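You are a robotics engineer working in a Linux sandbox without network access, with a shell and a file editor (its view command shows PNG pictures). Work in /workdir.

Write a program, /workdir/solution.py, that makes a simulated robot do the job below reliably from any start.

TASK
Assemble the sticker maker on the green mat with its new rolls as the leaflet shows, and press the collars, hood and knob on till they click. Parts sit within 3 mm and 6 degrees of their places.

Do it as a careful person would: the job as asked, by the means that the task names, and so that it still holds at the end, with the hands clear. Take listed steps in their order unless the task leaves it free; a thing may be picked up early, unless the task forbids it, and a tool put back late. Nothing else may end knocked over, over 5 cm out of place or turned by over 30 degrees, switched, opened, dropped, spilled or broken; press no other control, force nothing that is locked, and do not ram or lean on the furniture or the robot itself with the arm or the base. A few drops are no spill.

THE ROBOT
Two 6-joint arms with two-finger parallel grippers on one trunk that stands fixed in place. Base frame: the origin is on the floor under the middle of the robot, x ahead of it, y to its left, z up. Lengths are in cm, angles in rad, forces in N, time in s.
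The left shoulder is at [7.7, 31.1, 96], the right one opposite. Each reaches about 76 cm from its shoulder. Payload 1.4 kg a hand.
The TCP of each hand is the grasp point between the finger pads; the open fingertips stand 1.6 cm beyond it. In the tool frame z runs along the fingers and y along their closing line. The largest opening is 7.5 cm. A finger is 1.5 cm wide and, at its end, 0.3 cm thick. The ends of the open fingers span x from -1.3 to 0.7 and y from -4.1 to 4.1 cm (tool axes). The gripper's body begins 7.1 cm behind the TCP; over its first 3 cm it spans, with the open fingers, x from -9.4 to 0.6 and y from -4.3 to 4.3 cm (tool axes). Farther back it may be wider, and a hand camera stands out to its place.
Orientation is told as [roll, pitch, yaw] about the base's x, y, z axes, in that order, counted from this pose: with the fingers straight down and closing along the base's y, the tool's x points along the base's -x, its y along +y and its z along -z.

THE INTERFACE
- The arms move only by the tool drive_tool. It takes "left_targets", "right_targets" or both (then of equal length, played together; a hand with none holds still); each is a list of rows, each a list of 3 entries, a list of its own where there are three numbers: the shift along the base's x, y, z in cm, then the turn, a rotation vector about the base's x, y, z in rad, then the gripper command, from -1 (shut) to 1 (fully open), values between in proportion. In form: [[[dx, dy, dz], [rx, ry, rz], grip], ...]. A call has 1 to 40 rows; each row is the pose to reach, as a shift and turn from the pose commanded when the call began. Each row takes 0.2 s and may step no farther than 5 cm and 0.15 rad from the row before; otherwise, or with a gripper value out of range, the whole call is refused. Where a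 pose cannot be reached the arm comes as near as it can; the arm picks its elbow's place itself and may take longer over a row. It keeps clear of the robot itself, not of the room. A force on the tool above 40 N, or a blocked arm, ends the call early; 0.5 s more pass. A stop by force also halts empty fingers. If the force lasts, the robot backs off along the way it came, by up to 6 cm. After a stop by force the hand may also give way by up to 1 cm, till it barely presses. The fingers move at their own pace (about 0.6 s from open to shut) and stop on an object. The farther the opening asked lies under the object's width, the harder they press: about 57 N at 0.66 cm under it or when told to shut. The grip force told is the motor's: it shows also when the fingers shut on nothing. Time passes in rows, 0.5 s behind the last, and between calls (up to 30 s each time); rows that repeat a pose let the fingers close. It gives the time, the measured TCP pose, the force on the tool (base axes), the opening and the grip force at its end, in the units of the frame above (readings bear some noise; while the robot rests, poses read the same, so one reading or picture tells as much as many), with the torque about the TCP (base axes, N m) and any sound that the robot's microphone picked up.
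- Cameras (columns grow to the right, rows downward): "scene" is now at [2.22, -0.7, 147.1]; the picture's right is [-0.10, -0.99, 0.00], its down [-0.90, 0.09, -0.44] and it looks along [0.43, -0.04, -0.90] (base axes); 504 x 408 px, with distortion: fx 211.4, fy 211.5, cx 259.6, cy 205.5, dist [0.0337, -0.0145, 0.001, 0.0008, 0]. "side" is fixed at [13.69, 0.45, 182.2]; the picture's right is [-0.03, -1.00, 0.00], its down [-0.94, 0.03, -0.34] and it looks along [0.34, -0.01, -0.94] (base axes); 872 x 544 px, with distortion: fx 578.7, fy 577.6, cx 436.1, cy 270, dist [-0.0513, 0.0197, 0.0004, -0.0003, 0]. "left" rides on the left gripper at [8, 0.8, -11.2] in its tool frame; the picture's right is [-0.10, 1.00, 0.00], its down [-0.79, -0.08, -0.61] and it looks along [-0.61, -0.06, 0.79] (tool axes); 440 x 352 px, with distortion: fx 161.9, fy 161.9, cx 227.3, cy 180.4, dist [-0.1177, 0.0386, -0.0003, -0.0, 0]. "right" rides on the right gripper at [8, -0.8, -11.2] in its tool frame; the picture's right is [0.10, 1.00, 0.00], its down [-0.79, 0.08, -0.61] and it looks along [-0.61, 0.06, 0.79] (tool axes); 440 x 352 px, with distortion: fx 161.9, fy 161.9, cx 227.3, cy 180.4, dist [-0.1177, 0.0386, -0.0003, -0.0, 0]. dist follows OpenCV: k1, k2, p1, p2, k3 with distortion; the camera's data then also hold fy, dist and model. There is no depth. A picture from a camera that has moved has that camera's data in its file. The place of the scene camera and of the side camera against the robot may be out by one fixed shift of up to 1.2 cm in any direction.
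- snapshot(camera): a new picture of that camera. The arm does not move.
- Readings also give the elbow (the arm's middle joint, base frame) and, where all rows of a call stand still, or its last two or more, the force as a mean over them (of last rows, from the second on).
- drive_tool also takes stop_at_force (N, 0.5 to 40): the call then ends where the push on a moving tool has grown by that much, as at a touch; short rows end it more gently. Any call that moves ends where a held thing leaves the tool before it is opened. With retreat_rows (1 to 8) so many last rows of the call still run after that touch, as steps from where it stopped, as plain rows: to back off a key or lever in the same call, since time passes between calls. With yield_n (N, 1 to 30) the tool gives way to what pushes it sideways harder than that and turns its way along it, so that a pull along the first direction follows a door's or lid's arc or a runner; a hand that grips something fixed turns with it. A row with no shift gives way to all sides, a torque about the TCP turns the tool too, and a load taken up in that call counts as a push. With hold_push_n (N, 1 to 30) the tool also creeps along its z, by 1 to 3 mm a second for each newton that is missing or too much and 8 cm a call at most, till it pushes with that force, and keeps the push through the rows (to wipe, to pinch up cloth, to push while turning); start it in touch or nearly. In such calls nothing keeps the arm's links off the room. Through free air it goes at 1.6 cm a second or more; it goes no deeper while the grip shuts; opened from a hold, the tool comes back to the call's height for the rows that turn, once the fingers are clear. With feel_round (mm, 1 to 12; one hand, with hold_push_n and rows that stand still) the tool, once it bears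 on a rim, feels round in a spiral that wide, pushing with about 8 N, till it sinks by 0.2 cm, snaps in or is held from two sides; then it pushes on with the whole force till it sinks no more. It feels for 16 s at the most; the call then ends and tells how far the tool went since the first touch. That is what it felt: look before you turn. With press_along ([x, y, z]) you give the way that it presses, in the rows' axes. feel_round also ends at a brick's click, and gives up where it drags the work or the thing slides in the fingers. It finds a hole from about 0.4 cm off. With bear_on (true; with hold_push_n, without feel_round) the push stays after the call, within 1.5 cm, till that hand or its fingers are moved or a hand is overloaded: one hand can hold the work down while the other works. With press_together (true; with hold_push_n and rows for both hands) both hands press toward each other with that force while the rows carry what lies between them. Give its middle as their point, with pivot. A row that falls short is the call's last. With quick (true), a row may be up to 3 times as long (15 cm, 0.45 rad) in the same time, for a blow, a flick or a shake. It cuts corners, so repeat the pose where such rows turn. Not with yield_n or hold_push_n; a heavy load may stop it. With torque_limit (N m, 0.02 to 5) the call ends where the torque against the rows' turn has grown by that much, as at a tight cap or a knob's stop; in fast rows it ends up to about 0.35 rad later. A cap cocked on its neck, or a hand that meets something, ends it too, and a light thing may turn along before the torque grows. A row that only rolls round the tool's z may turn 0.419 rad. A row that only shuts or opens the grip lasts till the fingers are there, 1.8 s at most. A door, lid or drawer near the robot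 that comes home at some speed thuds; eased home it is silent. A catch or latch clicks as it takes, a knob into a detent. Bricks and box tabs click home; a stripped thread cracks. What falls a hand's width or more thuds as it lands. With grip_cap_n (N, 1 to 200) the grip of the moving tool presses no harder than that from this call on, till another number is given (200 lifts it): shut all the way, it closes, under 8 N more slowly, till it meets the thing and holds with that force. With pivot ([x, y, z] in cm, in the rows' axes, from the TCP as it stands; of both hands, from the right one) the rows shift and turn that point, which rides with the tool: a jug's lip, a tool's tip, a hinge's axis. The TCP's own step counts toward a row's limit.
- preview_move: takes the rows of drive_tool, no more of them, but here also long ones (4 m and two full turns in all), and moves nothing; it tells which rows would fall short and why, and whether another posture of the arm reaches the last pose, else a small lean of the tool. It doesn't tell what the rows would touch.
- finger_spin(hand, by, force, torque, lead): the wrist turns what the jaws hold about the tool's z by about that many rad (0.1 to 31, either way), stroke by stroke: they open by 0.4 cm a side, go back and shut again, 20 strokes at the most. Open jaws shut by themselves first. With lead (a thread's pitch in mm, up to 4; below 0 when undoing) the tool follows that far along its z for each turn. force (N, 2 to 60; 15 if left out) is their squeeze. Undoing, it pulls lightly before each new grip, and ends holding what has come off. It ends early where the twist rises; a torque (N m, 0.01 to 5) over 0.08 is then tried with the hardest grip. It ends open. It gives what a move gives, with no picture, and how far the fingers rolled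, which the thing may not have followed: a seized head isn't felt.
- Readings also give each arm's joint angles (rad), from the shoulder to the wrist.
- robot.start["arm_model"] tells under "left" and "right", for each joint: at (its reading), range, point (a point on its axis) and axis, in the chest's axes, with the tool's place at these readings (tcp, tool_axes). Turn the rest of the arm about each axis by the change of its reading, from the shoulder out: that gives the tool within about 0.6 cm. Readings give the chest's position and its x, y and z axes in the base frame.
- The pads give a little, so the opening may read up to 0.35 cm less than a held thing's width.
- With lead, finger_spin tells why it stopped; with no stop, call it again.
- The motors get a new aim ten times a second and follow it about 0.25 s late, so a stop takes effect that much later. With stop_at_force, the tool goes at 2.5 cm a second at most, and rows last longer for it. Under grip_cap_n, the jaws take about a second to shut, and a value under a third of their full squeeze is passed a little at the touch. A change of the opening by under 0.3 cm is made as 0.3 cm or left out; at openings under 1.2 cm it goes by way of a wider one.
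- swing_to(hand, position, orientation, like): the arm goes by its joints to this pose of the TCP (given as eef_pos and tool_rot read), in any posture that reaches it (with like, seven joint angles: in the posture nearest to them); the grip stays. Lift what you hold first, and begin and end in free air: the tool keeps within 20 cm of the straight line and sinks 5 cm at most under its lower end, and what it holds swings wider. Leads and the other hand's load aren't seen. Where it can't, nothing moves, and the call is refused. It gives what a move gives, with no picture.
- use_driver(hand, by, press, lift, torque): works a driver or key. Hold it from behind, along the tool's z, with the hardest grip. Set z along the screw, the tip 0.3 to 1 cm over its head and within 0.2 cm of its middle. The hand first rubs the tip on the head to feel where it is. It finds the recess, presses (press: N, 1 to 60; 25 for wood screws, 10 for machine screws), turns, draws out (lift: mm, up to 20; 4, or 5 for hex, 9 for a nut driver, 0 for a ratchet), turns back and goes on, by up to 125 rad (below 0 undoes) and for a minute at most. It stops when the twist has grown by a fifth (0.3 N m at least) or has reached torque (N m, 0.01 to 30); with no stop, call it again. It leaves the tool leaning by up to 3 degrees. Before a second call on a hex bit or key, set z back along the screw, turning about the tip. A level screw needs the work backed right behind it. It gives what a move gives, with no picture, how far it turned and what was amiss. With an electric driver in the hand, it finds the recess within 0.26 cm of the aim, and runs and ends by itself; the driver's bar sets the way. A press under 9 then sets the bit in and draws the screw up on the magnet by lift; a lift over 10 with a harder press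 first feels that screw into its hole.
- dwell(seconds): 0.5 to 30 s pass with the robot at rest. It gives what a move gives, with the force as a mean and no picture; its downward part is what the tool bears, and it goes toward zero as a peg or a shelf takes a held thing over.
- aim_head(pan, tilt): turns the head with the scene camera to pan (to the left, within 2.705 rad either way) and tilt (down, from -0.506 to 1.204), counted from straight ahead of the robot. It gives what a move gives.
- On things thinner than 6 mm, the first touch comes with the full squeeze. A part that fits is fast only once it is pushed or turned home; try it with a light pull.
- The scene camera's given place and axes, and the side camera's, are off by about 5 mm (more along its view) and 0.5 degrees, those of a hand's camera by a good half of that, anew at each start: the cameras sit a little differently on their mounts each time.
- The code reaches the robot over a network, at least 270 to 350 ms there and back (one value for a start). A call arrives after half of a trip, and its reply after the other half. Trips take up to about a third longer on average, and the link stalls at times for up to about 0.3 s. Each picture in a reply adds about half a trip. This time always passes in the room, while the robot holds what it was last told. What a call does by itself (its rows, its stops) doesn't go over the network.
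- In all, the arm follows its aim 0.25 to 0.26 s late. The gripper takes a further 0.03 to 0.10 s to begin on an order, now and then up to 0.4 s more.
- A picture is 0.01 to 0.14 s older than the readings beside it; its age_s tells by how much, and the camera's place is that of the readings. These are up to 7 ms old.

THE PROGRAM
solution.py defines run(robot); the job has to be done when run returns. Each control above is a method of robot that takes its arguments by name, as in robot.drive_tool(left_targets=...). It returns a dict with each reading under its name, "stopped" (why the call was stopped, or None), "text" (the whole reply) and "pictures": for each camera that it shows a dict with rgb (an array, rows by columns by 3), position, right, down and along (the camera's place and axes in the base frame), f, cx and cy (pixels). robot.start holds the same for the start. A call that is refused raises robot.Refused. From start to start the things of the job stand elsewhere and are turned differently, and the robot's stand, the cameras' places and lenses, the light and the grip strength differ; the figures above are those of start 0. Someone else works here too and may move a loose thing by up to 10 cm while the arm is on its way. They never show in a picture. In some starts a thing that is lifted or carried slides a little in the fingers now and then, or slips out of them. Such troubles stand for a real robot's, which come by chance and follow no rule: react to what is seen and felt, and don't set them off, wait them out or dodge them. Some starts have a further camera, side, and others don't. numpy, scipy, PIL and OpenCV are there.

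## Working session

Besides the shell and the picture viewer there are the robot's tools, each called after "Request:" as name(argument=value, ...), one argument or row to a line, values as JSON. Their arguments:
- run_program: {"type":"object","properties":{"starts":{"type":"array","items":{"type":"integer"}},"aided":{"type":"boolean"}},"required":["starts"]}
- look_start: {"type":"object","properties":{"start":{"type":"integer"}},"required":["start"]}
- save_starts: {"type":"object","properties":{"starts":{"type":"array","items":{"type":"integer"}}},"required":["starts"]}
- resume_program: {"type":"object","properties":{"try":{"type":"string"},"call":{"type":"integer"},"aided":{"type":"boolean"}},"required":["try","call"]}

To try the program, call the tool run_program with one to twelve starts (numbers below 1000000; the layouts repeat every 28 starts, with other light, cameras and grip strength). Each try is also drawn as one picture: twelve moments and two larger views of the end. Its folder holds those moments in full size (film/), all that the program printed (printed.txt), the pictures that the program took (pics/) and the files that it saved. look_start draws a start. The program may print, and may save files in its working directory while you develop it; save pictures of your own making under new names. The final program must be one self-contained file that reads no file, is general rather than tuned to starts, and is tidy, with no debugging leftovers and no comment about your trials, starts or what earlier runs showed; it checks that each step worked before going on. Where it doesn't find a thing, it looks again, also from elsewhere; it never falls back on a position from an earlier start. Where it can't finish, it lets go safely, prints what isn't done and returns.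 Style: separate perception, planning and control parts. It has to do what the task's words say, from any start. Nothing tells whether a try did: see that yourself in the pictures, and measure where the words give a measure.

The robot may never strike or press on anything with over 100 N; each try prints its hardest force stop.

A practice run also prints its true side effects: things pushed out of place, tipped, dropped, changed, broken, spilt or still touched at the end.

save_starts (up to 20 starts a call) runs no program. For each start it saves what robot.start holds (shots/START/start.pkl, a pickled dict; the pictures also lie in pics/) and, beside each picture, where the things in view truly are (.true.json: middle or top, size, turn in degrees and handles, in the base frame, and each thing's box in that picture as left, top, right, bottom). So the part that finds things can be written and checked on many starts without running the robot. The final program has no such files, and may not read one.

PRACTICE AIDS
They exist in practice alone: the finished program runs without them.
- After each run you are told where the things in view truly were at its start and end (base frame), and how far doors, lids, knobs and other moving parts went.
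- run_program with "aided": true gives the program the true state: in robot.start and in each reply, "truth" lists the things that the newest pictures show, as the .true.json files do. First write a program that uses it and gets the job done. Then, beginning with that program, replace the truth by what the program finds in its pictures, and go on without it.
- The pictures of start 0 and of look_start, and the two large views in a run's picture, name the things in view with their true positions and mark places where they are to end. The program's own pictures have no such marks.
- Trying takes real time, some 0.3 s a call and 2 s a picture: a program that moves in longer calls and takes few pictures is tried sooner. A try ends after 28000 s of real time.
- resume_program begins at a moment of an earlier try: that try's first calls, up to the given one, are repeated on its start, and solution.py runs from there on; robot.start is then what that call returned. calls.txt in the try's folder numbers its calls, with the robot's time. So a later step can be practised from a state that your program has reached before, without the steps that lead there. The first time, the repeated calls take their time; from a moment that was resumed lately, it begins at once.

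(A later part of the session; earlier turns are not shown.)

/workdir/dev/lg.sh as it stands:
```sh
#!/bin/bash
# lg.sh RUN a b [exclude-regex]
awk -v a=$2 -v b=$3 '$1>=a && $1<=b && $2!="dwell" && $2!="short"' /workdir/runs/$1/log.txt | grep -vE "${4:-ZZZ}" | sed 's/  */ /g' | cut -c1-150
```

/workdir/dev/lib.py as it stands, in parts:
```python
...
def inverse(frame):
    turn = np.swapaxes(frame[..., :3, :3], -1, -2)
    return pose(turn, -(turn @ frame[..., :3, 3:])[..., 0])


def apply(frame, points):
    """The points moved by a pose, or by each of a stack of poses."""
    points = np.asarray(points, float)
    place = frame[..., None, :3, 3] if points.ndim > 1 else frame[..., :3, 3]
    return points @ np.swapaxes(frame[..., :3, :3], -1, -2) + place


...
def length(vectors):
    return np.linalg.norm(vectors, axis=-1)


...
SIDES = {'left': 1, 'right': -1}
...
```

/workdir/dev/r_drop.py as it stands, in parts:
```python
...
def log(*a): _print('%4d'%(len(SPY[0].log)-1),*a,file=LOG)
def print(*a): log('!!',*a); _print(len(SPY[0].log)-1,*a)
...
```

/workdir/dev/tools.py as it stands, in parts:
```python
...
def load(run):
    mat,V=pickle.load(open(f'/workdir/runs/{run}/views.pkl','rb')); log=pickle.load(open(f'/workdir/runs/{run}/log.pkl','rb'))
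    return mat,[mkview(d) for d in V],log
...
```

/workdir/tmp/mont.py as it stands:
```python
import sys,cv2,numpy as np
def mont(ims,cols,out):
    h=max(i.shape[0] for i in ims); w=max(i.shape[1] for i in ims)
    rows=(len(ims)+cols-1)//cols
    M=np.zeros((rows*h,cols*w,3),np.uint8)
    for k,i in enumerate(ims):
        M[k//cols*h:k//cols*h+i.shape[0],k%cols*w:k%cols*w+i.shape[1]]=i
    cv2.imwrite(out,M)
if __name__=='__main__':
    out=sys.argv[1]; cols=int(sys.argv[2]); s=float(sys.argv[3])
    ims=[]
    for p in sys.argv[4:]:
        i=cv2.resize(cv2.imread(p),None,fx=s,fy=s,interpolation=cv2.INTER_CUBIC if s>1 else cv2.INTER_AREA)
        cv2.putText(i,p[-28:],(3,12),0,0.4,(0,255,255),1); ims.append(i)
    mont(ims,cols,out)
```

View /workdir/runs/044_start32/film.png

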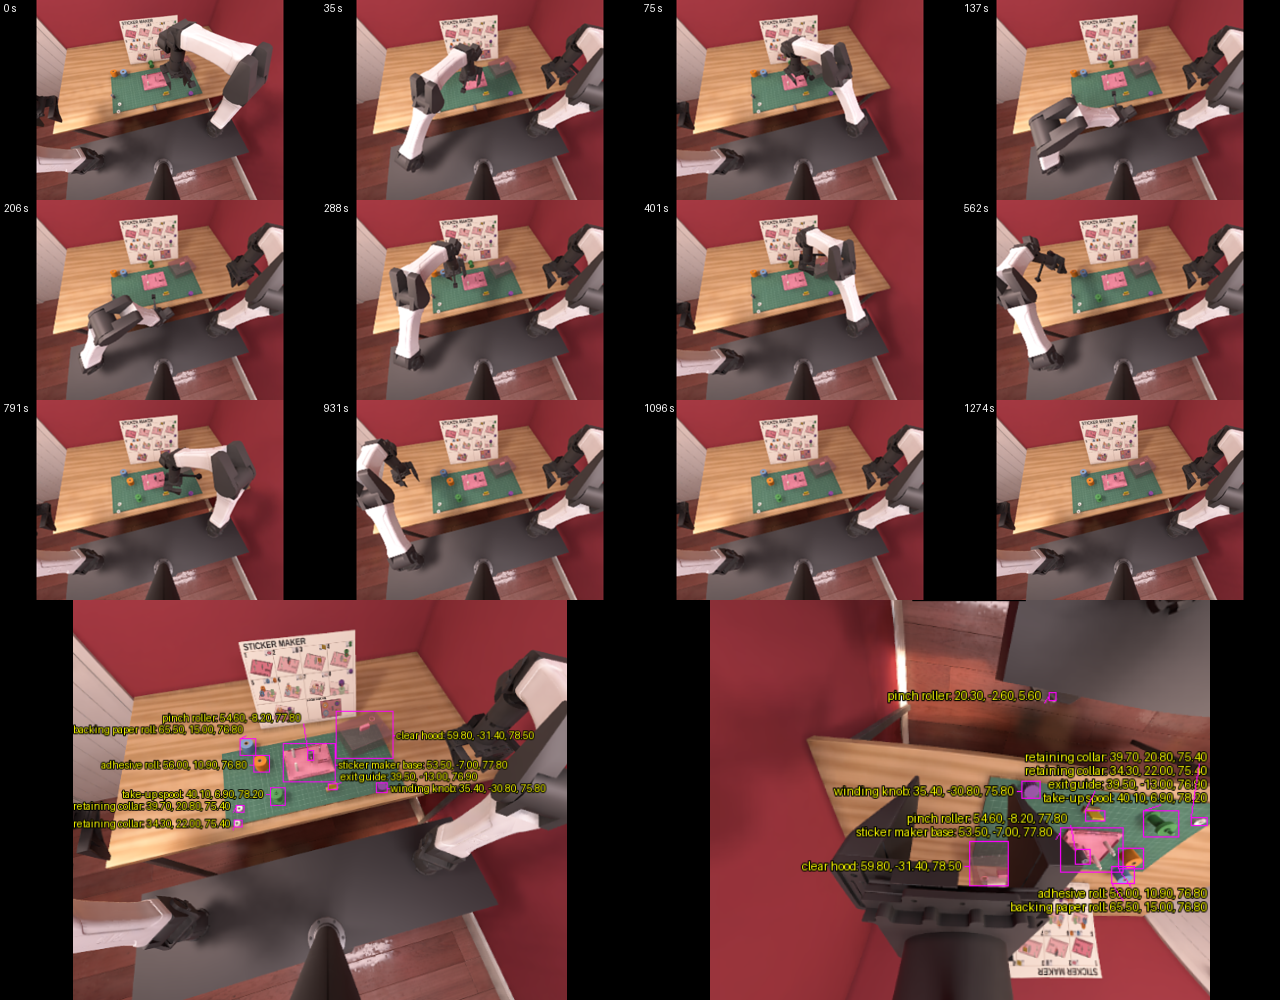

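```bash
cd /workdir/dev; ./lg.sh 044_start31 60 140 | cut -c1-150; ./lg.sh 044_start31 312 372 | cut -c1-150
```

```text
 66 LEG collar left c13.1 w2.4 take y-1 p26 [16.26 17.98] t34 put y-0 p54 [12.01 18. ] t6 relay
 68 refit collar [-0.1 0.0 -0.2 | -0.3 1.2 0.2] 0.67 n173 T(-0.3 0.1 -0.3 t36/36) 
 70 refit collar [-0.3 -0.1 0.3 | -0.0 0.2 0.0] 0.66 n173 T(-0.0 0.2 -0.6 t36/36) 
 75 refit collar [0.4 0.1 -0.4 | 0.0 -0.6 -0.0] 0.69 n177 T(0.6 0.1 -0.2 t36/35) 
 77 !! Note: the hand does not get to the collar.
 78 LEG collar left c14.8 w2.4 take y-17 p26 [16.27 17.99] t35 put y30 p54 [ 6.01 20. ] t6 relay
 80 refit collar [-0.2 -0.0 0.2 | -0.1 0.0 0.1] 0.69 n180 T(0.8 0.1 -0.4 t36/35) 
 84 refit collar [-0.2 0.0 0.1 | 0.2 -0.1 -0.2] 0.71 n171 T(1.0 0.1 -0.5 t36/35) 
 89 !! Note: the hand does not get to the collar.
 90 LEG collar left c16.1 w2.4 take y-1 p25 [16.22 17.99] t35 put y30 p54 [ 6.01 20. ] t6 relay
 93 refit collar [0.3 0.4 -0.2 | -0.2 -0.3 0.1] 0.69 n169 T(0.7 -0.3 -0.3 t36/35) 
 95 refit collar [-0.2 -0.6 0.1 | 0.2 0.5 -0.2] 0.69 n171 T(0.9 0.3 -0.4 t36/35) 
 101 refit collar [0.1 0.0 0.0 | -0.0 -0.3 -0.0] 0.77 n171 T(0.9 0.3 -0.5 t36/35) 
 104 refit collar [-0.4 0.1 0.2 | 0.0 0.0 -0.0] 0.79 n172 T(1.3 0.2 -0.7 t36/35) 
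 109 refit collar [0.6 0.0 -0.4 | -0.2 -0.5 0.1] 0.79 n179 T(0.7 0.1 -0.3 t36/35) 
 111 grasp [3.7 -0.5 -4.9 | -0.0 -0.1 -0.1]
 111 !! Note: the hand does not get to the collar.
 112 LEG collar left c17.1 w2.4 take y16 p31 [16.26 17.99] t35 put y30 p54 [ 6.02 20.01] t11 relay
 118 refit collar [0.2 -0.1 -0.1 | -0.1 -0.6 0.1] 0.77 n172 T(0.5 0.2 -0.2 t36/34) 
 122 refit collar [1.0 0.1 -0.7 | 0.0 -0.0 -0.0] 0.80 n175 T(-0.5 0.1 0.4 t35/34) 
 124 !! Note: the hand does not get to the collar.
 125 LEG collar left c17.4 w2.4 take y-17 p27 [16.39 17.99] t34 put y30 p54 [ 6.01 20. ] t6 relay
 129 refit collar [-1.0 0.1 0.6 | 0.1 0.6 -0.1] 0.75 n182 T(0.4 -0.0 -0.1 t35/35) 
 131 refit collar [0.0 0.0 -0.0 | 0.1 0.1 -0.0] 0.75 n183 T(0.4 -0.0 -0.1 t35/35) 
 136 refit collar [-0.3 -0.1 0.3 | -0.2 -0.4 0.1] 0.81 n173 T(0.7 0.1 -0.4 t35/34) 
 138 refit collar [-0.5 0.4 0.3 | 0.1 -0.3 -0.1] 0.81 n176 T(1.2 -0.2 -0.7 t35/34) 
 139 grasp [-0.8 -0.8 -0.3 | 0.3 -0.2 -0.3]
 313 inhand w4.73 T(-0.4 -0.2 -22.8 t1/0) 
 313 refit base [0.0 0.4 0.0 | -0.0 -0.0 0.2] 0.55 n461 
 316 inhand w4.73 T(-1.2 0.2 -21.9 t2/1) 
 316 refit base [0.0 0.0 0.0 | -0.0 -0.0 0.0] 0.55 n444 
 320 inhand w4.72 T(-3.6 1.6 -21.3 t12/2) 
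 320 refit base [0.0 -0.2 0.0 | -0.0 -0.0 0.1] 0.59 n417 
 320 touch [6.4 -2.9 48.6 | -0.6 -1.6 -0.3]
 320 peck 0
 322 inhand w4.73 T(-3.7 1.6 -20.9 t11/2) 
 322 refit base [0.1 -0.2 0.0 | -0.0 -0.0 -0.0] 0.60 n421 
 322 touch [5.8 -2.4 48.6 | -0.0 -1.6 0.6]
 322 peck 0
 324 inhand w4.73 T(-3.3 1.4 -21.2 t10/1) 
 324 refit base [0.0 0.0 0.0 | -0.0 -0.0 0.0] 0.63 n420 
 324 touch [5.2 -2.1 47.8 | 0.1 -1.0 0.2]
 324 peck 0
 326 inhand w4.73 T(-2.9 1.0 -21.2 t9/1) 
 326 refit base [0.0 -0.1 0.0 | -0.0 -0.0 0.0] 0.61 n417 
 326 touch [4.5 -2.1 46.8 | -0.4 -1.0 -0.3]
 326 peck 0
 328 inhand w4.73 T(-2.4 0.7 -21.8 t8/1) 
 328 refit base [0.0 -0.1 0.0 | -0.0 -0.0 0.1] 0.61 n414 
 328 touch [3.9 -1.9 45.4 | -0.3 -0.7 0.1]
 328 peck 0
 330 inhand w4.73 T(-2.6 0.5 -21.9 t6/1) 
 330 refit base [0.0 -0.0 0.0 | 0.0 -0.0 -0.0] 0.61 n420 
 330 touch [3.4 -1.2 42.5 | -0.2 -1.0 0.3]
 330 peck 0
 332 inhand w4.73 T(-1.4 -0.4 -21.6 t1/1) 
 332 refit base [-3.2 1.2 0.0 | 0.0 -0.0 -0.9] 0.59 n427 
 332 touch [0.1 -0.3 22.3 | 0.2 1.4 0.9]
 335 lowered [0.2 -0.5 20.6 | 0.2 0.0 -0.0]
 336 press 0 -0.03 [-7.1, 4.1, 27.5]
 337 pressed [0.2 -0.8 20.5 | 0.2 -0.1 -0.2]
 338 !! Note: the left hand was stopped (stopped in row 1 (left hand): the force on the tool passed its limit at 40 N (the readings are from after the
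 339 LEG backing roll left c4.9 w5.0 take y10 p20 [ 5.24 28.52] t0 put y-65 p20 [9.45 8.03] t0 
 341 refit backing roll [-0.3 0.0 0.0 | 0.0 -0.0 -0.0] 0.77 n129 T(-0.1 -0.2 -0.0 t0/0) 
 343 refit backing roll [0.1 -0.2 0.0 | 0.0 -0.0 0.0] 0.67 n131 T(-0.2 -0.1 -0.0 t0/0) 
 348 refit backing roll [-0.1 0.1 0.0 | 0.0 0.0 0.0] 0.57 n121 T(-0.2 -0.2 -0.0 t0/0) 
 349 grasp [0.1 -0.8 0.7 | 0.1 -0.1 -0.0]
 351 held [-1.6 0.0 -1.5 | 0.0 -0.2 0.1] [0.0 0.1 0.0 | -0.1 -0.0 0.0] 4.88
 353 inhand w4.88 T(0.2 -0.8 -0.2 t1/1) 
 357 !! The backing roll has slid in the fingers.
 357 inhand [ 0.03 -0. 0.09] w4.76 T(-1.4 2.5 0.8 t0/0) 
 357 refit base [0.2 0.2 0.0 | -0.0 0.0 -0.1] 0.61 n721 
 359 inhand w4.76 T(-1.8 2.6 0.5 t0/0) 
 359 refit base [-0.0 -0.1 0.0 | -0.0 0.0 0.0] 0.59 n695 
 363 inhand w4.76 T(-1.5 2.6 1.0 t0/1) 
 363 refit base [0.0 -0.1 0.0 | -0.0 0.0 -0.1] 0.57 n676 
 363 touch [1.4 -1.5 37.4 | -0.1 -0.3 -0.2]
 363 peck 0
 365 inhand w4.76 T(-1.2 3.1 1.1 t0/0) 
 365 refit base [0.0 0.0 0.0 | -0.0 0.0 0.0] 0.60 n679 
 365 touch [-0.5 -2.8 37.5 | 0.5 -0.1 0.2]
 365 peck 0
 367 inhand w4.76 T(-1.7 3.0 1.3 t0/0) 
 367 refit base [-0.1 0.0 0.0 | -0.0 0.0 -0.0] 0.61 n701 
 367 touch [-2.7 -0.1 46.3 | 0.2 0.1 -0.2]
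 367 peck 0
 369 inhand w4.76 T(-0.8 2.8 1.1 t0/0) 
 369 refit base [0.0 -0.1 0.0 | -0.0 0.0 -0.0] 0.58 n675 
 369 touch [2.3 -1.9 37.7 | 0.1 -0.3 0.2]
 369 peck 0
 371 inhand w4.76 T(-1.2 2.4 1.0 t1/1) 
 371 refit base [-0.0 0.1 0.0 | -0.0 0.0 0.1] 0.59 n682 
 371 touch [1.5 -0.7 41.6 | -0.3 -0.5 -0.3]
 372 press 0 -0.39 [-1.3, 0.1, 3.1]
```

```bash
cd /workdir/dev; cat > t71.py <<'E'
from tools import *
n=0; out=[]
for d in sorted(glob.glob('/workdir/runs/04[2-4]_*')):
    L=pickle.load(open(d+'/log.pkl','rb')); mat,V=pickle.load(open(d+'/views.pkl','rb')); last={}
    for i,(nm,k,r) in enumerate(L):
        for s in SIDES:
            if nm=='drive_tool' and s+'_targets' in k and len(k[s+'_targets'])>8 and k[s+'_targets'][0][2]==-1 and last[s][1]>.25:
                P=apply(inverse(mat),np.array(last[s][0])+np.array([row[0] for row in k[s+'_targets']]))
                if length(P[-1]-P[0])>4:
                    n+=1; out.append((P[:,0].min(),min(P[0,0],P[-1,0]),P[:,2].max(),d[-7:],i))
            if s+'_eef_pos' in r: last[s]=(r[s+'_eef_pos'],r[s+'_grip_width'])
print(n,'height',np.percentile([o[2] for o in out],[10,50,90,100]))
for o in sorted(out)[:22]: print('%.0f %.0f z%.0f %s %d'%o,end=' | ')
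E
python t71.py
```

```text
322 height [ 9.63 12.01 17.89 23.55]
-23 -21 z24 _start4 53 | -23 -22 z20 start25 84 | -19 -19 z8 start28 75 | -18 -18 z6 start23 53 | -17 -17 z11 start28 374 | -17 -17 z11 _start4 358 | -17 -17 z13 start34 320 | -17 -17 z11 start28 100 | -17 -17 z6 start27 140 | -17 -17 z6 start13 81 | -16 -16 z4 start29 80 | -16 -16 z14 start34 236 | -16 -16 z14 start35 153 | -16 -16 z11 start22 230 | -16 -16 z14 _start4 456 | -16 -16 z11 start35 324 | -16 -16 z12 start35 183 | -16 -16 z13 start28 470 | -16 -16 z6 start20 76 | -16 -16 z14 start16 170 | -16 -15 z14 start16 165 | -16 -16 z10 start19 99 | 
```

```bash
cd /workdir/dev; cat > t72.py <<'E'
import sys,glob,re
import numpy as np
rows=[]
for d in sorted(glob.glob('/workdir/runs/039_*')+glob.glob('/workdir/runs/04[2-9]_*')):
    cur=None
    for l in open(d+'/log.txt'):
        w=l.split()
        if w[1]=='LEG': k=w[2]; p=re.findall(r'take y\S+ p(\S+)',l)[0]; relay='relay' in l; cur=None
        elif w[1]=='held': cur=dict(d=d[-11:],n=w[0],k=k,p=p,w=float(w[-1]),E=[],relay=relay,slid=[],t=0); rows.append(cur)
        elif w[1]=='inhand' and cur and 'T(' in l and not cur['t']:
            T=[float(x) for x in re.findall(r'-?[\d.]+',l[l.index('T('):])[:5]]; cur['E'].append((float(re.findall(r'w([\d.]+)',l)[0]),*T))
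            if '[' in l: cur['slid'].append(l[l.index('['):l.index(']')+1])
        elif w[1]=='touch' and cur: cur['t']+=1
R=[r for r in rows if not r['relay'] and r['t'] and r['k']!='base']
for k in sorted({r['k'] for r in R}):
    X=np.array([(r['w']-r['E'][-1][0],np.hypot(*r['E'][-1][1:3]),abs(r['E'][-1][3]),r['t']) for r in R if r['k']==k and not r['slid']])
    print(k,len(X),'dw',np.percentile(X[:,0],[50,90,100]).round(2),'lat',np.percentile(X[:,1],[50,90,100]).round(1),'z',np.percentile(X[:,2],[50,90,100]).round(1),'touches',np.percentile(X[:,3],[50,90,100]))
for r in R:
    e=r['E'][-1]
    if r['slid'] or np.hypot(*e[1:3])>1.9 or abs(e[3])>2.2 or abs(r['w']-e[0])>.06: print(r['d'],r['n'],r['k'],'p'+r['p'],'dw%.2f'%(r['w']-e[0]),'first',r['E'][0][1:4],'last',e[1:],r['slid'],r['t'])
E
python t72.py; ./lg.sh 044_start31 296 313 | cut -c1-150
```

```text
adhesive 25 dw [0.   0.   0.08] lat [0.5 1.2 3.9] z [ 0.3  0.5 21.3] touches [ 2.  6. 13.]
backing 26 dw [0.   0.   0.04] lat [0.5 0.9 1.8] z [0.2 0.5 1.7] touches [ 3.5  8.5 11. ]
collar 52 dw [0.   0.   0.03] lat [0.6 1.4 2. ] z [0.2 0.6 1.3] touches [ 2.   4.9 12. ]
guide 25 dw [0.   0.   0.02] lat [0.7 1.3 2.3] z [0.3 0.7 1. ] touches [ 1.   4.6 11. ]
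hood 23 dw [0. 0. 0.] lat [0.9 1.5 2. ] z [0.3 0.7 1.3] touches [2.  3.8 6. ]
knob 24 dw [0.   0.   0.03] lat [0.5 1.3 1.8] z [0.3 0.9 1.4] touches [ 2.   5.7 16. ]
roller 59 dw [0.   0.   0.04] lat [0.7 1.4 3.4] z [0.2 0.6 1.4] touches [ 2.  4. 40.]
spool 27 dw [0. 0. 0.] lat [0.7 1.2 1.8] z [0.4 0.7 0.9] touches [2. 5. 7.]
039_start18 434 guide p44 dw0.00 first (-0.5, -2.2, 0.4) last (0.2, -2.3, 0.8, 2.0, 1.0) [] 5
042_start13 158 guide p5 dw0.00 first (0.0, 0.1, -0.3) last (-0.4, -0.0, 1.9, 0.0, 0.0) ['[ 0.02 -0.    0.2 ]'] 4
/042_start4 355 collar p33 dw0.00 first (-0.7, -1.6, 0.3) last (-1.1, -1.7, 0.6, 1.0, 0.0) [] 3
043_start19 129 roller p35 dw0.00 first (-4.3, 1.0, 0.7) last (-2.9, 1.7, 1.2, 0.0, 0.0) [] 4
043_start21 132 guide p30 dw0.00 first (-0.0, 0.5, 0.2) last (0.1, 0.5, 2.0, 0.0, 0.0) ['[0.1  0.   0.17]'] 1
043_start22 96 guide p10 dw0.00 first (-0.1, 1.0, 0.7) last (0.1, -0.1, 0.8, 0.0, 1.0) ['[ 0.02 -0.    0.1 ]'] 3
043_start23 77 roller p40 dw0.00 first (0.3, -0.6, 0.2) last (-1.9, -0.4, 0.2, 0.0, 0.0) [] 2
044_start31 309 adhesive p25 dw0.08 first (-1.0, -0.8, -22.6) last (-3.6, 1.6, -21.3, 12.0, 2.0) [] 7
044_start31 351 backing p20 dw0.12 first (0.2, -0.8, -0.2) last (-1.5, 2.6, 1.0, 0.0, 1.0) ['[ 0.03 -0.    0.09]'] 36
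044_start31 645 hood p46 dw0.05 first (-0.5, 2.0, 0.2) last (7.5, -1.2, 0.2, 1.0, 0.0) ['[ 0.71 -0.    0.7 ]'] 36
044_start31 818 hood p38 dw0.00 first (0.7, 1.4, 0.8) last (-1.6, -1.2, 0.2, 1.0, 1.0) [] 2
044_start33 466 hood p-2 dw0.02 first (-0.8, -0.1, 0.3) last (-0.0, -1.1, -0.7, 1.0, 1.0) ['[-0.01 -0.    0.5 ]'] 3
044_start35 201 adhesive p-10 dw0.11 first (-2.5, -1.3, 0.3) last (-1.4, -1.6, 0.7, 1.0, 0.0) ['[-0.02 -0.    0.1 ]'] 6
 298 seated spool [-0.7 -0.5 -0.1 | -0.3 0.1 0.0] 0.77 n187 T(-0.3 -0.1 0.4 t0/0) [0.77, 0.77, 0.22, 0.24, 0.21, 0.26]
 298 LEG adhesive roll left c5.1 w5.0 take y36 p25 [-12.77 17.5 ] t0 put y-24 p25 [8.11 1.57] t0 
 301 refit adhesive roll [-0.1 0.5 0.0 | 0.0 -0.0 -0.0] 0.79 n129 T(-0.2 -0.5 -0.0 t0/0) 
 303 refit adhesive roll [-0.1 -0.2 -0.0 | 0.0 0.0 -0.0] 0.82 n130 T(-0.1 -0.3 -0.0 t0/0) 
 307 refit adhesive roll [-0.1 0.1 -0.0 | 0.0 0.0 0.0] 0.76 n129 T(-0.0 -0.4 -0.0 t0/0) 
 307 grasp [0.2 -0.1 1.1 | -0.3 -0.4 -0.0]
 309 held [-0.8 -0.0 -0.7 | -0.0 -0.0 -0.1] [0.0 -0.0 0.0 | -0.1 -0.0 0.1] 4.8
 311 inhand w4.73 T(-1.0 -0.8 -22.6 t0/1) 
 313 inhand w4.73 T(-0.4 -0.2 -22.8 t1/0) 
 313 refit base [0.0 0.4 0.0 | -0.0 -0.0 0.2] 0.55 n461 
```

```bash
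cd /workdir; wc -l src/*; cat src/40_finding.py
```

```text
    15 src/00_head.py
   168 src/10_geometry.py
   304 src/20_camera.py
   200 src/30_shapes.py
   401 src/40_finding.py
   365 src/50_planning.py
   268 src/60_arm.py
   583 src/70_skills.py
  2304 total


# =============================================================================================
# Perception: finding the parts
# =============================================================================================

# Colours as hue range (degrees) and least saturation, once the mat has given the white balance.
HUES = {'mat': (180, 230, .2), 'wood': (280, 330, .2), 'pink': (0, 30, .3), 'purple': (38, 70, .35),
        'blue': (110, 165, .17), 'green': (215, 245, .5), 'yellow': (265, 290, .6), 'orange': (291, 315, .6)}
LABELS = {name: k + 1 for k, name in enumerate([*HUES, 'white', 'grey'])}
GREY_AGAINST_MAT = np.array([.33, .17])
PAINT = {'base': [('pink', SHAPES['base'][:1])],
         'hood': [('pink', [HOOD_BAR]), ('grey', [HOOD_SHELL])],
         'adhesive roll': [('orange', SHAPES['adhesive roll'])],
         'backing roll': [('blue', SHAPES['backing roll'])],
         'spool': [('green', SHAPES['spool'])],
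         'knob': [('purple', SHAPES['knob'])],
         'guide': [('yellow', [SHAPES['guide'][0]._replace(low=HOLDER.high)])],
         'collar': [('white', SHAPES['collar'])],
         'roller': [('grey', SHAPES['roller'])]}
# Heights over the ground at which a part's colour is looked for, and the blob's radius there.
SLICES = {'base': ([1.], 7.), 'hood': ([6.3], 1.2), 'adhesive roll': ([2.], 2.5),
          'backing roll': ([2.], 2.5), 'spool': ([2.1], 1.6), 'knob': ([1.], 1.6),
          'guide': ([2.6, .2], 1.), 'collar': ([.6], 1.2), 'roller': ([1.], 1.1)}
ROUND = ('roller', 'spool', 'adhesive roll', 'backing roll', 'collar', 'knob')
ENDS_ALIKE = ('roller', 'adhesive roll', 'backing roll', 'collar', 'guide')
LARGE = ('base', 'hood')
SEARCH_AREA = ((-20., 24.), (-50., 50.))


def middle_of(kind):
    return UP * max(solid.high for solid in SHAPES[kind]) / 2


def about_middle(kind, turns):
    return pose(turns, middle_of(kind) - turns @ middle_of(kind))


def lookalikes(kind, frame):
    """The poses of a part that cannot be told from this one."""
    turns = about(2, np.radians(np.arange(0, 360, 10))) if kind in ROUND else np.eye(3)[None]
    if kind == 'guide':
        turns = about(2, [0, np.pi])
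    return frame @ about_middle(kind, turns)


def colour_labels(view, mat_colour):
    light = np.log(cv2.GaussianBlur(view.rgb, (0, 0), .6) + np.float32(10)) - np.log(mat_colour + 10)
    red, blue = np.moveaxis(light[..., [0, 2]] - light[..., 1:2] - GREY_AGAINST_MAT, -1, 0)
    hue, saturation = np.degrees(np.arctan2(blue, red)) % 360, np.hypot(red, blue)
    labels = np.zeros(hue.shape, np.uint8)
    labels[(saturation < .17) & (light.mean(2) > .45)] = LABELS['white']
    labels[(saturation < .17) & (light.mean(2) < .35)] = LABELS['grey']
    for name, (low, high, least) in HUES.items():
        labels[(hue > low) & (hue < high) & (saturation > least)] = LABELS[name]
    return labels


def silhouette(view, things):
    """Mask of the pixels that the things, given as (shape, pose), may cover."""
    mask = np.zeros(view.blocked.shape, np.uint8)
    for shape, frame in things:
        for solid in shape:
            points = apply(frame, volume_points([solid], 2., -.25))
            local = apply(inverse(view.frame), points)
            points = points[local[:, 2] > .45 * length(local)]
            if len(points) > 2:
                cv2.fillConvexPoly(mask, cv2.convexHull(np.round(view.project(points)).astype(np.int32)), 1)
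    return mask > 0


def colour_votes(sights, colour, points):
    """How much the points are seen in the colour, and how much they are seen at all.

    A sight is a view with a mask of the pixels that tell nothing. With no colour given, any but
    the ground's will do.
    """
    hits, seen = np.zeros((2,) + points.shape[:-1])
    for view, unknown in sights:
        offset, uv = points - view.eye, view.project(points)
        far = length(offset)
        shown = view.shows(uv, 1) & (offset @ view.frame[:3, 2] > .45 * far) & (offset[..., 2] < -.2 * far)
        columns, rows = np.moveaxis(np.where(shown[..., None], uv + .5, 0).astype(int), -1, 0)
        weight = (shown & ~unknown[rows, columns]) * np.minimum((25 / far) ** 2, 1)
        label = view.labels[rows, columns]
        bare = (label == LABELS['mat']) | (label == LABELS['wood'])
        hit = label == LABELS[colour] if colour else ~bare
        seen += weight * np.where(hit | bare, 1, .3)
        hits += weight * hit
    return hits, seen


def colour_match(paint, frames, sights):
    """The share of a part that is seen in the colours of its paint, for a stack of poses."""
    shares = []
    for colour, solids in paint:
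        size = max(2 * max(solid[2:-2]) for solid in solids)
        local = volume_points(solids, max(.8, size / 11), .15)
        hits, seen = colour_votes(sights, colour, apply(frames, local))
        shares.append(hits.sum(1) / (seen.sum(1) + .05 * len(local)))
    return np.mean(shares, 0)


def ground_height(points, things):
    """Height of the table, the mat or a large flat part under each point."""
    height = np.where((abs(points[..., :2]) <= MAT_HALF).all(-1), 0, -MAT_THICKNESS)
    for shape, frame in things:
        slab = shape[0]
        if isinstance(slab, Box) and slab.half_y > 5:
            local = (points[..., :2] - frame[:2, 3]) @ frame[:2, :2]
            height = np.where((abs(local) <= slab[2:4]).all(-1), frame[2, 3] + slab.high, height)
    return height


def rested(kind, turns, spots, things):
    """Poses in which the part, turned so and with its middle over the spots, touches the ground."""
    local = volume_points(SHAPES[kind][:3], 3. if kind in LARGE else .6) - middle_of(kind)
    points = apply(pose(turns, np.c_[spots, np.zeros(len(spots))]), local)
    height = (ground_height(points, things) - points[..., 2]).max(1)
    return pose(turns, np.c_[spots, height] - turns @ middle_of(kind))


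def resting_turns(kind, spot):
    """The ways in which a part may rest at a spot: upright, lying, or leaning on the mat's edge."""
    half_turn = about(2, np.radians(np.arange(0, 180, 15)))
    if kind in LARGE:
        return [np.r_[half_turn, about(2, np.pi) @ half_turn]]
    lying = half_turn @ about(0, np.pi / 2)
    if kind == 'guide':
        return [half_turn, lying]
    families = [np.eye(3)[None], lying] + [about(2, np.pi) @ lying] * (kind not in ENDS_ALIKE)
    for axis in (0, 1):
        if abs(abs(spot[axis]) - MAT_HALF[axis]) < 3.5:
            hinge = np.cross(UP, np.eye(3)[axis] * np.sign(spot[axis]))
            families += [rotation(np.outer(np.radians(leans), hinge)) for leans in ((12, 18, 24), (31, 38, 46))]
    return families


def likely_spots(kind, sights, things, count):
    """Places where the views agree on a blob of the part's colour and size."""
    cell, (heights, radius) = .4, SLICES[kind]
    grid = np.stack(np.meshgrid(*(np.arange(*span, cell) for span in SEARCH_AREA), [0.], indexing='ij'), -1)[:, :, 0]
    ground, score = ground_height(grid, things), 0
    for height in heights:
        hits, seen = colour_votes(sights, PAINT[kind][0][0], grid + UP * (ground + height)[..., None])
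        share = hits / (seen + .1)
        inner, outer = (cv2.GaussianBlur(share, (0, 0), k * radius / cell) for k in (.5, 1.5))
        score = np.maximum(score, inner - outer)
    reach = 2 * int(1.2 * radius / cell) + 1
    peaks = (score == cv2.dilate(score, np.ones((reach, reach), np.uint8))) & (score > max(.06, .35 * score.max()))
    return grid[peaks][np.argsort(-score[peaks])[:count], :2]


def closest_sights(sights, point, count=6):
    def nearness(sight):
        view, unknown = sight
        uv = view.project(point)
        shown = view.shows(uv) and not unknown[int(uv[1]), int(uv[0])]
        return (.1 + shown) * max(unit(point - view.eye) @ view.frame[:3, 2] - .45, 0) ** .3 / length(point - view.eye)
    return sorted(sights, key=nearness, reverse=True)[:count]


def colour_pose(kind, paint, turns, spot, sights, things):
    """The pose near a spot, turned in about one of these ways, that fills the part's colour best."""
    spots = np.tile(spot, (len(turns), 1))
    moves = np.mgrid[-1:2, -1:2, -1:2].reshape(3, -1).T[np.argsort(np.arange(27) != 13)]
    for step, keep in [(2., 8), (1.3, 6)] * (kind in LARGE) + [(.8, 4), (.7, 3), (.5, 2), (.3, 2), (.2, 1), (.1, 1)]:
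        tried_turns = (about(2, moves[:, 2] * min(step, .8) * .15) @ turns[:, None]).reshape(-1, 3, 3)
        tried_spots = (spots[:, None] + moves[:, :2] * step).reshape(-1, 2)
        frames = rested(kind, tried_turns, tried_spots, things)
        match = colour_match(paint, frames, sights).reshape(len(turns), -1)
        kept = np.argsort(-match.max(1))[:keep]
        best = kept * len(moves) + match.argmax(1)[kept]
        turns, spots = tried_turns[best], tried_spots[best]
    return frames[best[0]], match.max()


def is_upright(frame):
    return tilt_of(frame) < .05


def refined(shape, frame, views, things, reaches=(3, 2, 1.5, 1.5), free=False):
    """Fits a resting part to the edges. Its tilt changes only if it leans or is set free, and the views are sure."""
    opaque = [thing for thing in things if thing[0] is not SHAPES['hood']]
    tilts = (abs(np.sin(2 * tilt_of(frame))) > .06 or free) and all(view.on_grid for view in views)
    doubt = np.array([.5, .5, .2, .15, .15, .3] if tilts else [1, 1, .002, .0005, .0005, .3])
    fit = fit_edges(shape, frame, views, doubt, opaque, reaches, .4 if shape[0][2] > 5 else .25)
    if isinstance(shape[0], Cylinder):
        turn = turn_onto(frame[:3, 2], fit.frame[:3, 2]) @ frame[:3, :3]
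        return fit._replace(frame=pose(turn, fit.frame[:3, 3]))
    return fit


def followed(shape, frame, views, things, enough):
    """Fits a part where it was, and also some way off in case it has been nudged."""
    near, wide = (refined(shape, frame, views, things, reaches) for reaches in ((2, 1.5, 1.5), (5, 4, 3, 2, 1.5, 1.5)))
    fit = wide if wide.support > near.support + .03 else near
    if fit.support > enough:
        return fit
    starts = [*shifted(frame, .5 * about(2, np.radians(np.arange(0, 360, 60)))[:, :, 0]),
              *pose(about(2, [-.1, .1]) @ frame[:3, :3], frame[:3, 3])]
    nudged = max((refined(shape, start, views, things) for start in starts), key=lambda fit: fit.support)
    return nudged if nudged.support > fit.support + .06 else fit


def stands_out(shape, fit, views, things):
    """Whether a weak fit is still far better than those that chance gives beside it."""
    asides = 1.1 * about(2, yaw_of(fit.frame) + np.radians([20, 110, 200, 290]))[:, :, 0]
    chance = np.median([refined(shape, shifted(fit.frame, aside), views, things, (1.5, 1.5)).support for aside in asides])
    return fit.support > max(1.55 * chance, .2)


def sights_for(kind, views, things):
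    """The views, each with the pixels that other things cover. The base's plate hides nothing."""
    if kind != 'hood':
        things = [(SPINDLES + SPINDLE_STUBS if shape is SHAPES['base'] else shape, frame) for shape, frame in things]
    return [(view, silhouette(view, things)) for view in views]


def find_part(kind, shape, views, things, furniture):
    """The likeliest pose of a part of this kind beside the known things, and a score up to 1."""
    sights, wide = sights_for(kind, views, things), (5, 4, 3, 2, 1.5, 1.5)
    paint = PAINT[kind] + [(None, shape)] * 3 * (kind == 'base' and len(shape) > len(SHAPES[kind]))
    best_score, best_frame = 0., None
    for spot in likely_spots(kind, sights, things, 4):
        near = closest_sights(sights, np.r_[spot, 1.])
        close_views = [view for view, _ in near]

        def score_of(fit):
            return fit.support * (1 + 2 * colour_match(paint, fit.frame[None], near)[0]) / 3 * min(fit.count / 15, 1)

        guesses = [colour_pose(kind, paint, turns, spot, near, things) for turns in resting_turns(kind, spot)]
        frames = [frame for frame, match in guesses if match > .3]
        if kind in LARGE:
            frames += [frame @ flat_pose(0, 0, yaw=np.pi) for frame in frames]
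        fits = [refined(shape, frame, close_views, things, wide) for frame in frames]
        if not fits:
            continue
        fit = max(fits, key=lambda fit: score_of(fit) + .04 * is_upright(fit.frame))
        freed = refined(shape, fit.frame, close_views, things, wide, free=True)
        if score_of(freed) > score_of(fit) + .1:
            fit = freed
        middle = apply(fit.frame, middle_of(kind))
        if score_of(fit) > best_score and middle[0] > SEARCH_AREA[0][0] and distance(middle, furniture) > .6:
            best_score, best_frame = score_of(fit), fit.frame
    return best_frame, best_score


def right_way_round(kind, frame, former):
    """Tells the ends of a lying part apart, where they look alike.

    Its top points as it did in its former pose, or else away from the mat that it has toppled off.
    """
    middle = apply(frame, middle_of(kind))[:2]
    way = former[:2, 2] + .3 * unit(middle - np.clip(middle, 3 - MAT_HALF, MAT_HALF - 3))
    if kind in ENDS_ALIKE and tilt_of(frame) > 1 and frame[:2, 2] @ way < 0:
        return frame @ about_middle(kind, about(1, np.pi))
    return frame


def find_leaflet(views):
    """The leaflet as a slab that leans back from its white foot behind the mat, or None."""
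    xs, ys = np.arange(MAT_HALF[0] + 2, 34, .5), np.arange(-60, 60, .5)
    grid = np.stack(np.meshgrid(xs, ys, [-MAT_THICKNESS], indexing='ij'), -1)[:, :, 0]
    hits, seen = colour_votes([(view, view.blocked) for view in views], 'white', grid)
    paper = cv2.morphologyEx((hits > .4 * seen + .02).astype(np.uint8), cv2.MORPH_OPEN, np.ones((3, 9), np.uint8))
    if paper.sum() < 100:
        return None
    front = np.argmax(paper.any(1))
    span = ys[paper[front:front + 8].any(0)]
    sheet = Box(1., 0, 1., max(np.ptp(span) / 2, 21.), -1., 30.)
    return [sheet], pose(about(1, .38), (xs[front] - .5, (span[0] + span[-1]) / 2, -MAT_THICKNESS))


def slide_in_hand(kind, held, view, mount, others):
    """The shift, in the tool's frame, by which a held part is seen to have slid down between the pads."""
    from_world = mount @ inverse(view.frame)
    view = copy(view)
    view.frame = mount
    others = [(shape, from_world @ frame) for shape, frame in others if shape is not SHAPES['hood']]
    shifts = np.outer(np.arange(0, 1.6, .1), unit(from_world[:3, 2] * [-1, 0, -1]))
    support = np.array([fit_edges(SHAPES[kind], shifted(held, shift), [view], [.03, .02, .03, .003, .01, .003], others,
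                                  (1.5, 1.5), .5 if kind in LARGE else .2).support for shift in shifts])
    return shifts[np.argmax(support)] * (support.max() > max(support[0] + .17, .42))


# ---- What is known of the table ----

KIT = ['base', 'hood', 'guide', 'adhesive roll', 'backing roll', 'spool', 'knob', 'collar', 'collar',
       'roller', 'roller']
GROUND = [([Box(0, 0, 200., 200., -20., -MAT_THICKNESS), Box(0, 0, *MAT_HALF, -20., 0)], np.eye(4))]
ANYWHERE = [([Box(2., 0, 22., 50., -1., 8.3)], np.eye(4))]  # the room in which a lost part may be


class Part:
    """A part of the kit. It lies at frame, or sits on the base at seat, or is held or lost."""

    def __init__(self, kind):
        self.kind, self.shape = kind, SHAPES[kind]
        self.frame = self.seat = self.last_seen = None
        self.former, self.held = np.eye(4), False
        self.valid_from, self.inspected, self.searches = 0, None, 0

    @property
    def lost(self):
        return self.frame is None and self.seat is None and not self.held


class Scene:
    """The parts, the furniture and the views that they are known from."""

    def __init__(self):
        self.parts = [Part(kind) for kind in KIT]
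        self.base, self.hood = self.parts[:2]
        self.furniture, self.views, self.holder = [], [], None

    def frame_of(self, part):
        if part.seat is None or self.base.frame is None:
            return part.frame
        return self.base.frame @ part.seat

    def fitted(self, step):
        return any(part.seat is step.seat for part in self.parts)

    def loose(self, kind):
        return [part for part in self.parts if part.kind == kind and part.frame is not None]

    def goals(self, step):
        return lookalikes(step.kind, self.base.frame @ step.seat)

    def things(self, *without):
        frames = [(part, self.frame_of(part)) for part in self.parts if part not in without]
        return [(part.shape, frame) for part, frame in frames if frame is not None]

    def beside(self, part):
        """The things other than a part and what sits on it."""
        return self.things(part, *[p for p in self.parts if part is self.base and p.seat is not None])

    def obstacles(self, *without):
        return self.things(*without) + self.furniture + GROUND

    def hazards(self):
        """What a travelling hand has to keep clear of."""
        return self.obstacles() + ANYWHERE * any(part.lost for part in self.parts)

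    def outline(self, part):
        """A part's shape; the guide's with its holder, the base's with the parts that sit on it."""
        solids = list(part.shape)
        if part.kind == 'guide' and part.frame is not None and self.holder is not None:
            solids += [HOLDER] * bool(length(twist_between(self.holder, part.frame)) < .7)
        for fitted in self.parts:
            if part is self.base and fitted.seat is not None:
                x, y, z = fitted.seat[:3, 3]
                shape = [s._replace(low=s.high) if s is HOOD_SHELL else s for s in fitted.shape]
                solids += [s._replace(x=s.x + x, y=s.y + y, low=s.low + z, high=s.high + z) for s in shape]
        return solids

    def faint(self, part):
        """Whether most edges of a part are those of the clear hood, or are seen through it."""
        return part is self.hood or part is self.base and (self.hood.held or self.hood.seat is not None)

    def lose(self, part, point=None):
        """Forgets where a part is, and that the views so far could tell."""
        part.last_seen = apply(self.frame_of(part), middle_of(part.kind)) if point is None else point
        self.set_down(part, None)

    def set_down(self, part, frame):
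        part.frame, part.seat, part.held, part.valid_from = frame, None, False, len(self.views)
        part.former = part.former if frame is None else frame

    def add(self, view):
        """Takes in a view, and loses the parts that it should show and does not."""
        missing = [part for part in self.parts if part.frame is not None and self.denies(view, part)]
        for part in missing:
            print('The %s is no longer where it was.' % part.kind)
            self.lose(part)
        self.views.append(view)

    def denies(self, view, part):
        colour, solids = PAINT[part.kind][0]
        points = apply(part.frame, volume_points(solids, 2. if part.kind == 'base' else .8, .3))
        if length(points.mean(0) - view.eye) > 36 or view.shows(view.project(points)).mean() < .5:
            return False
        sights = sights_for(part.kind, [view], self.things(part))
        (hits, seen), (mat, _), (wood, _) = (colour_votes(sights, name, points) for name in (colour, 'mat', 'wood'))
        against = seen - hits if part.kind == 'hood' else mat + wood
        return (seen > 0).mean() > .5 and against.sum() > (.3 if part.kind == 'base' else .75) * seen.sum()

    def find(self, part):
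        """Looks for a part in the views that are still valid for it."""
        views = self.views[part.valid_from:][-16:]
        if not views:
            return False
        frame, score = find_part(part.kind, self.outline(part), views, self.beside(part), self.furniture)
        if score < (.27 if self.faint(part) and not self.hood.held else .42) * (.8 if part.searches > 1 else 1):
            return False
        part.frame = part.former = right_way_round(part.kind, frame, part.former)
        if part.kind == 'guide' and self.holder is None and is_upright(frame):
            self.holder = frame
            self.furniture.append(([HOLDER], frame))
        return True
```

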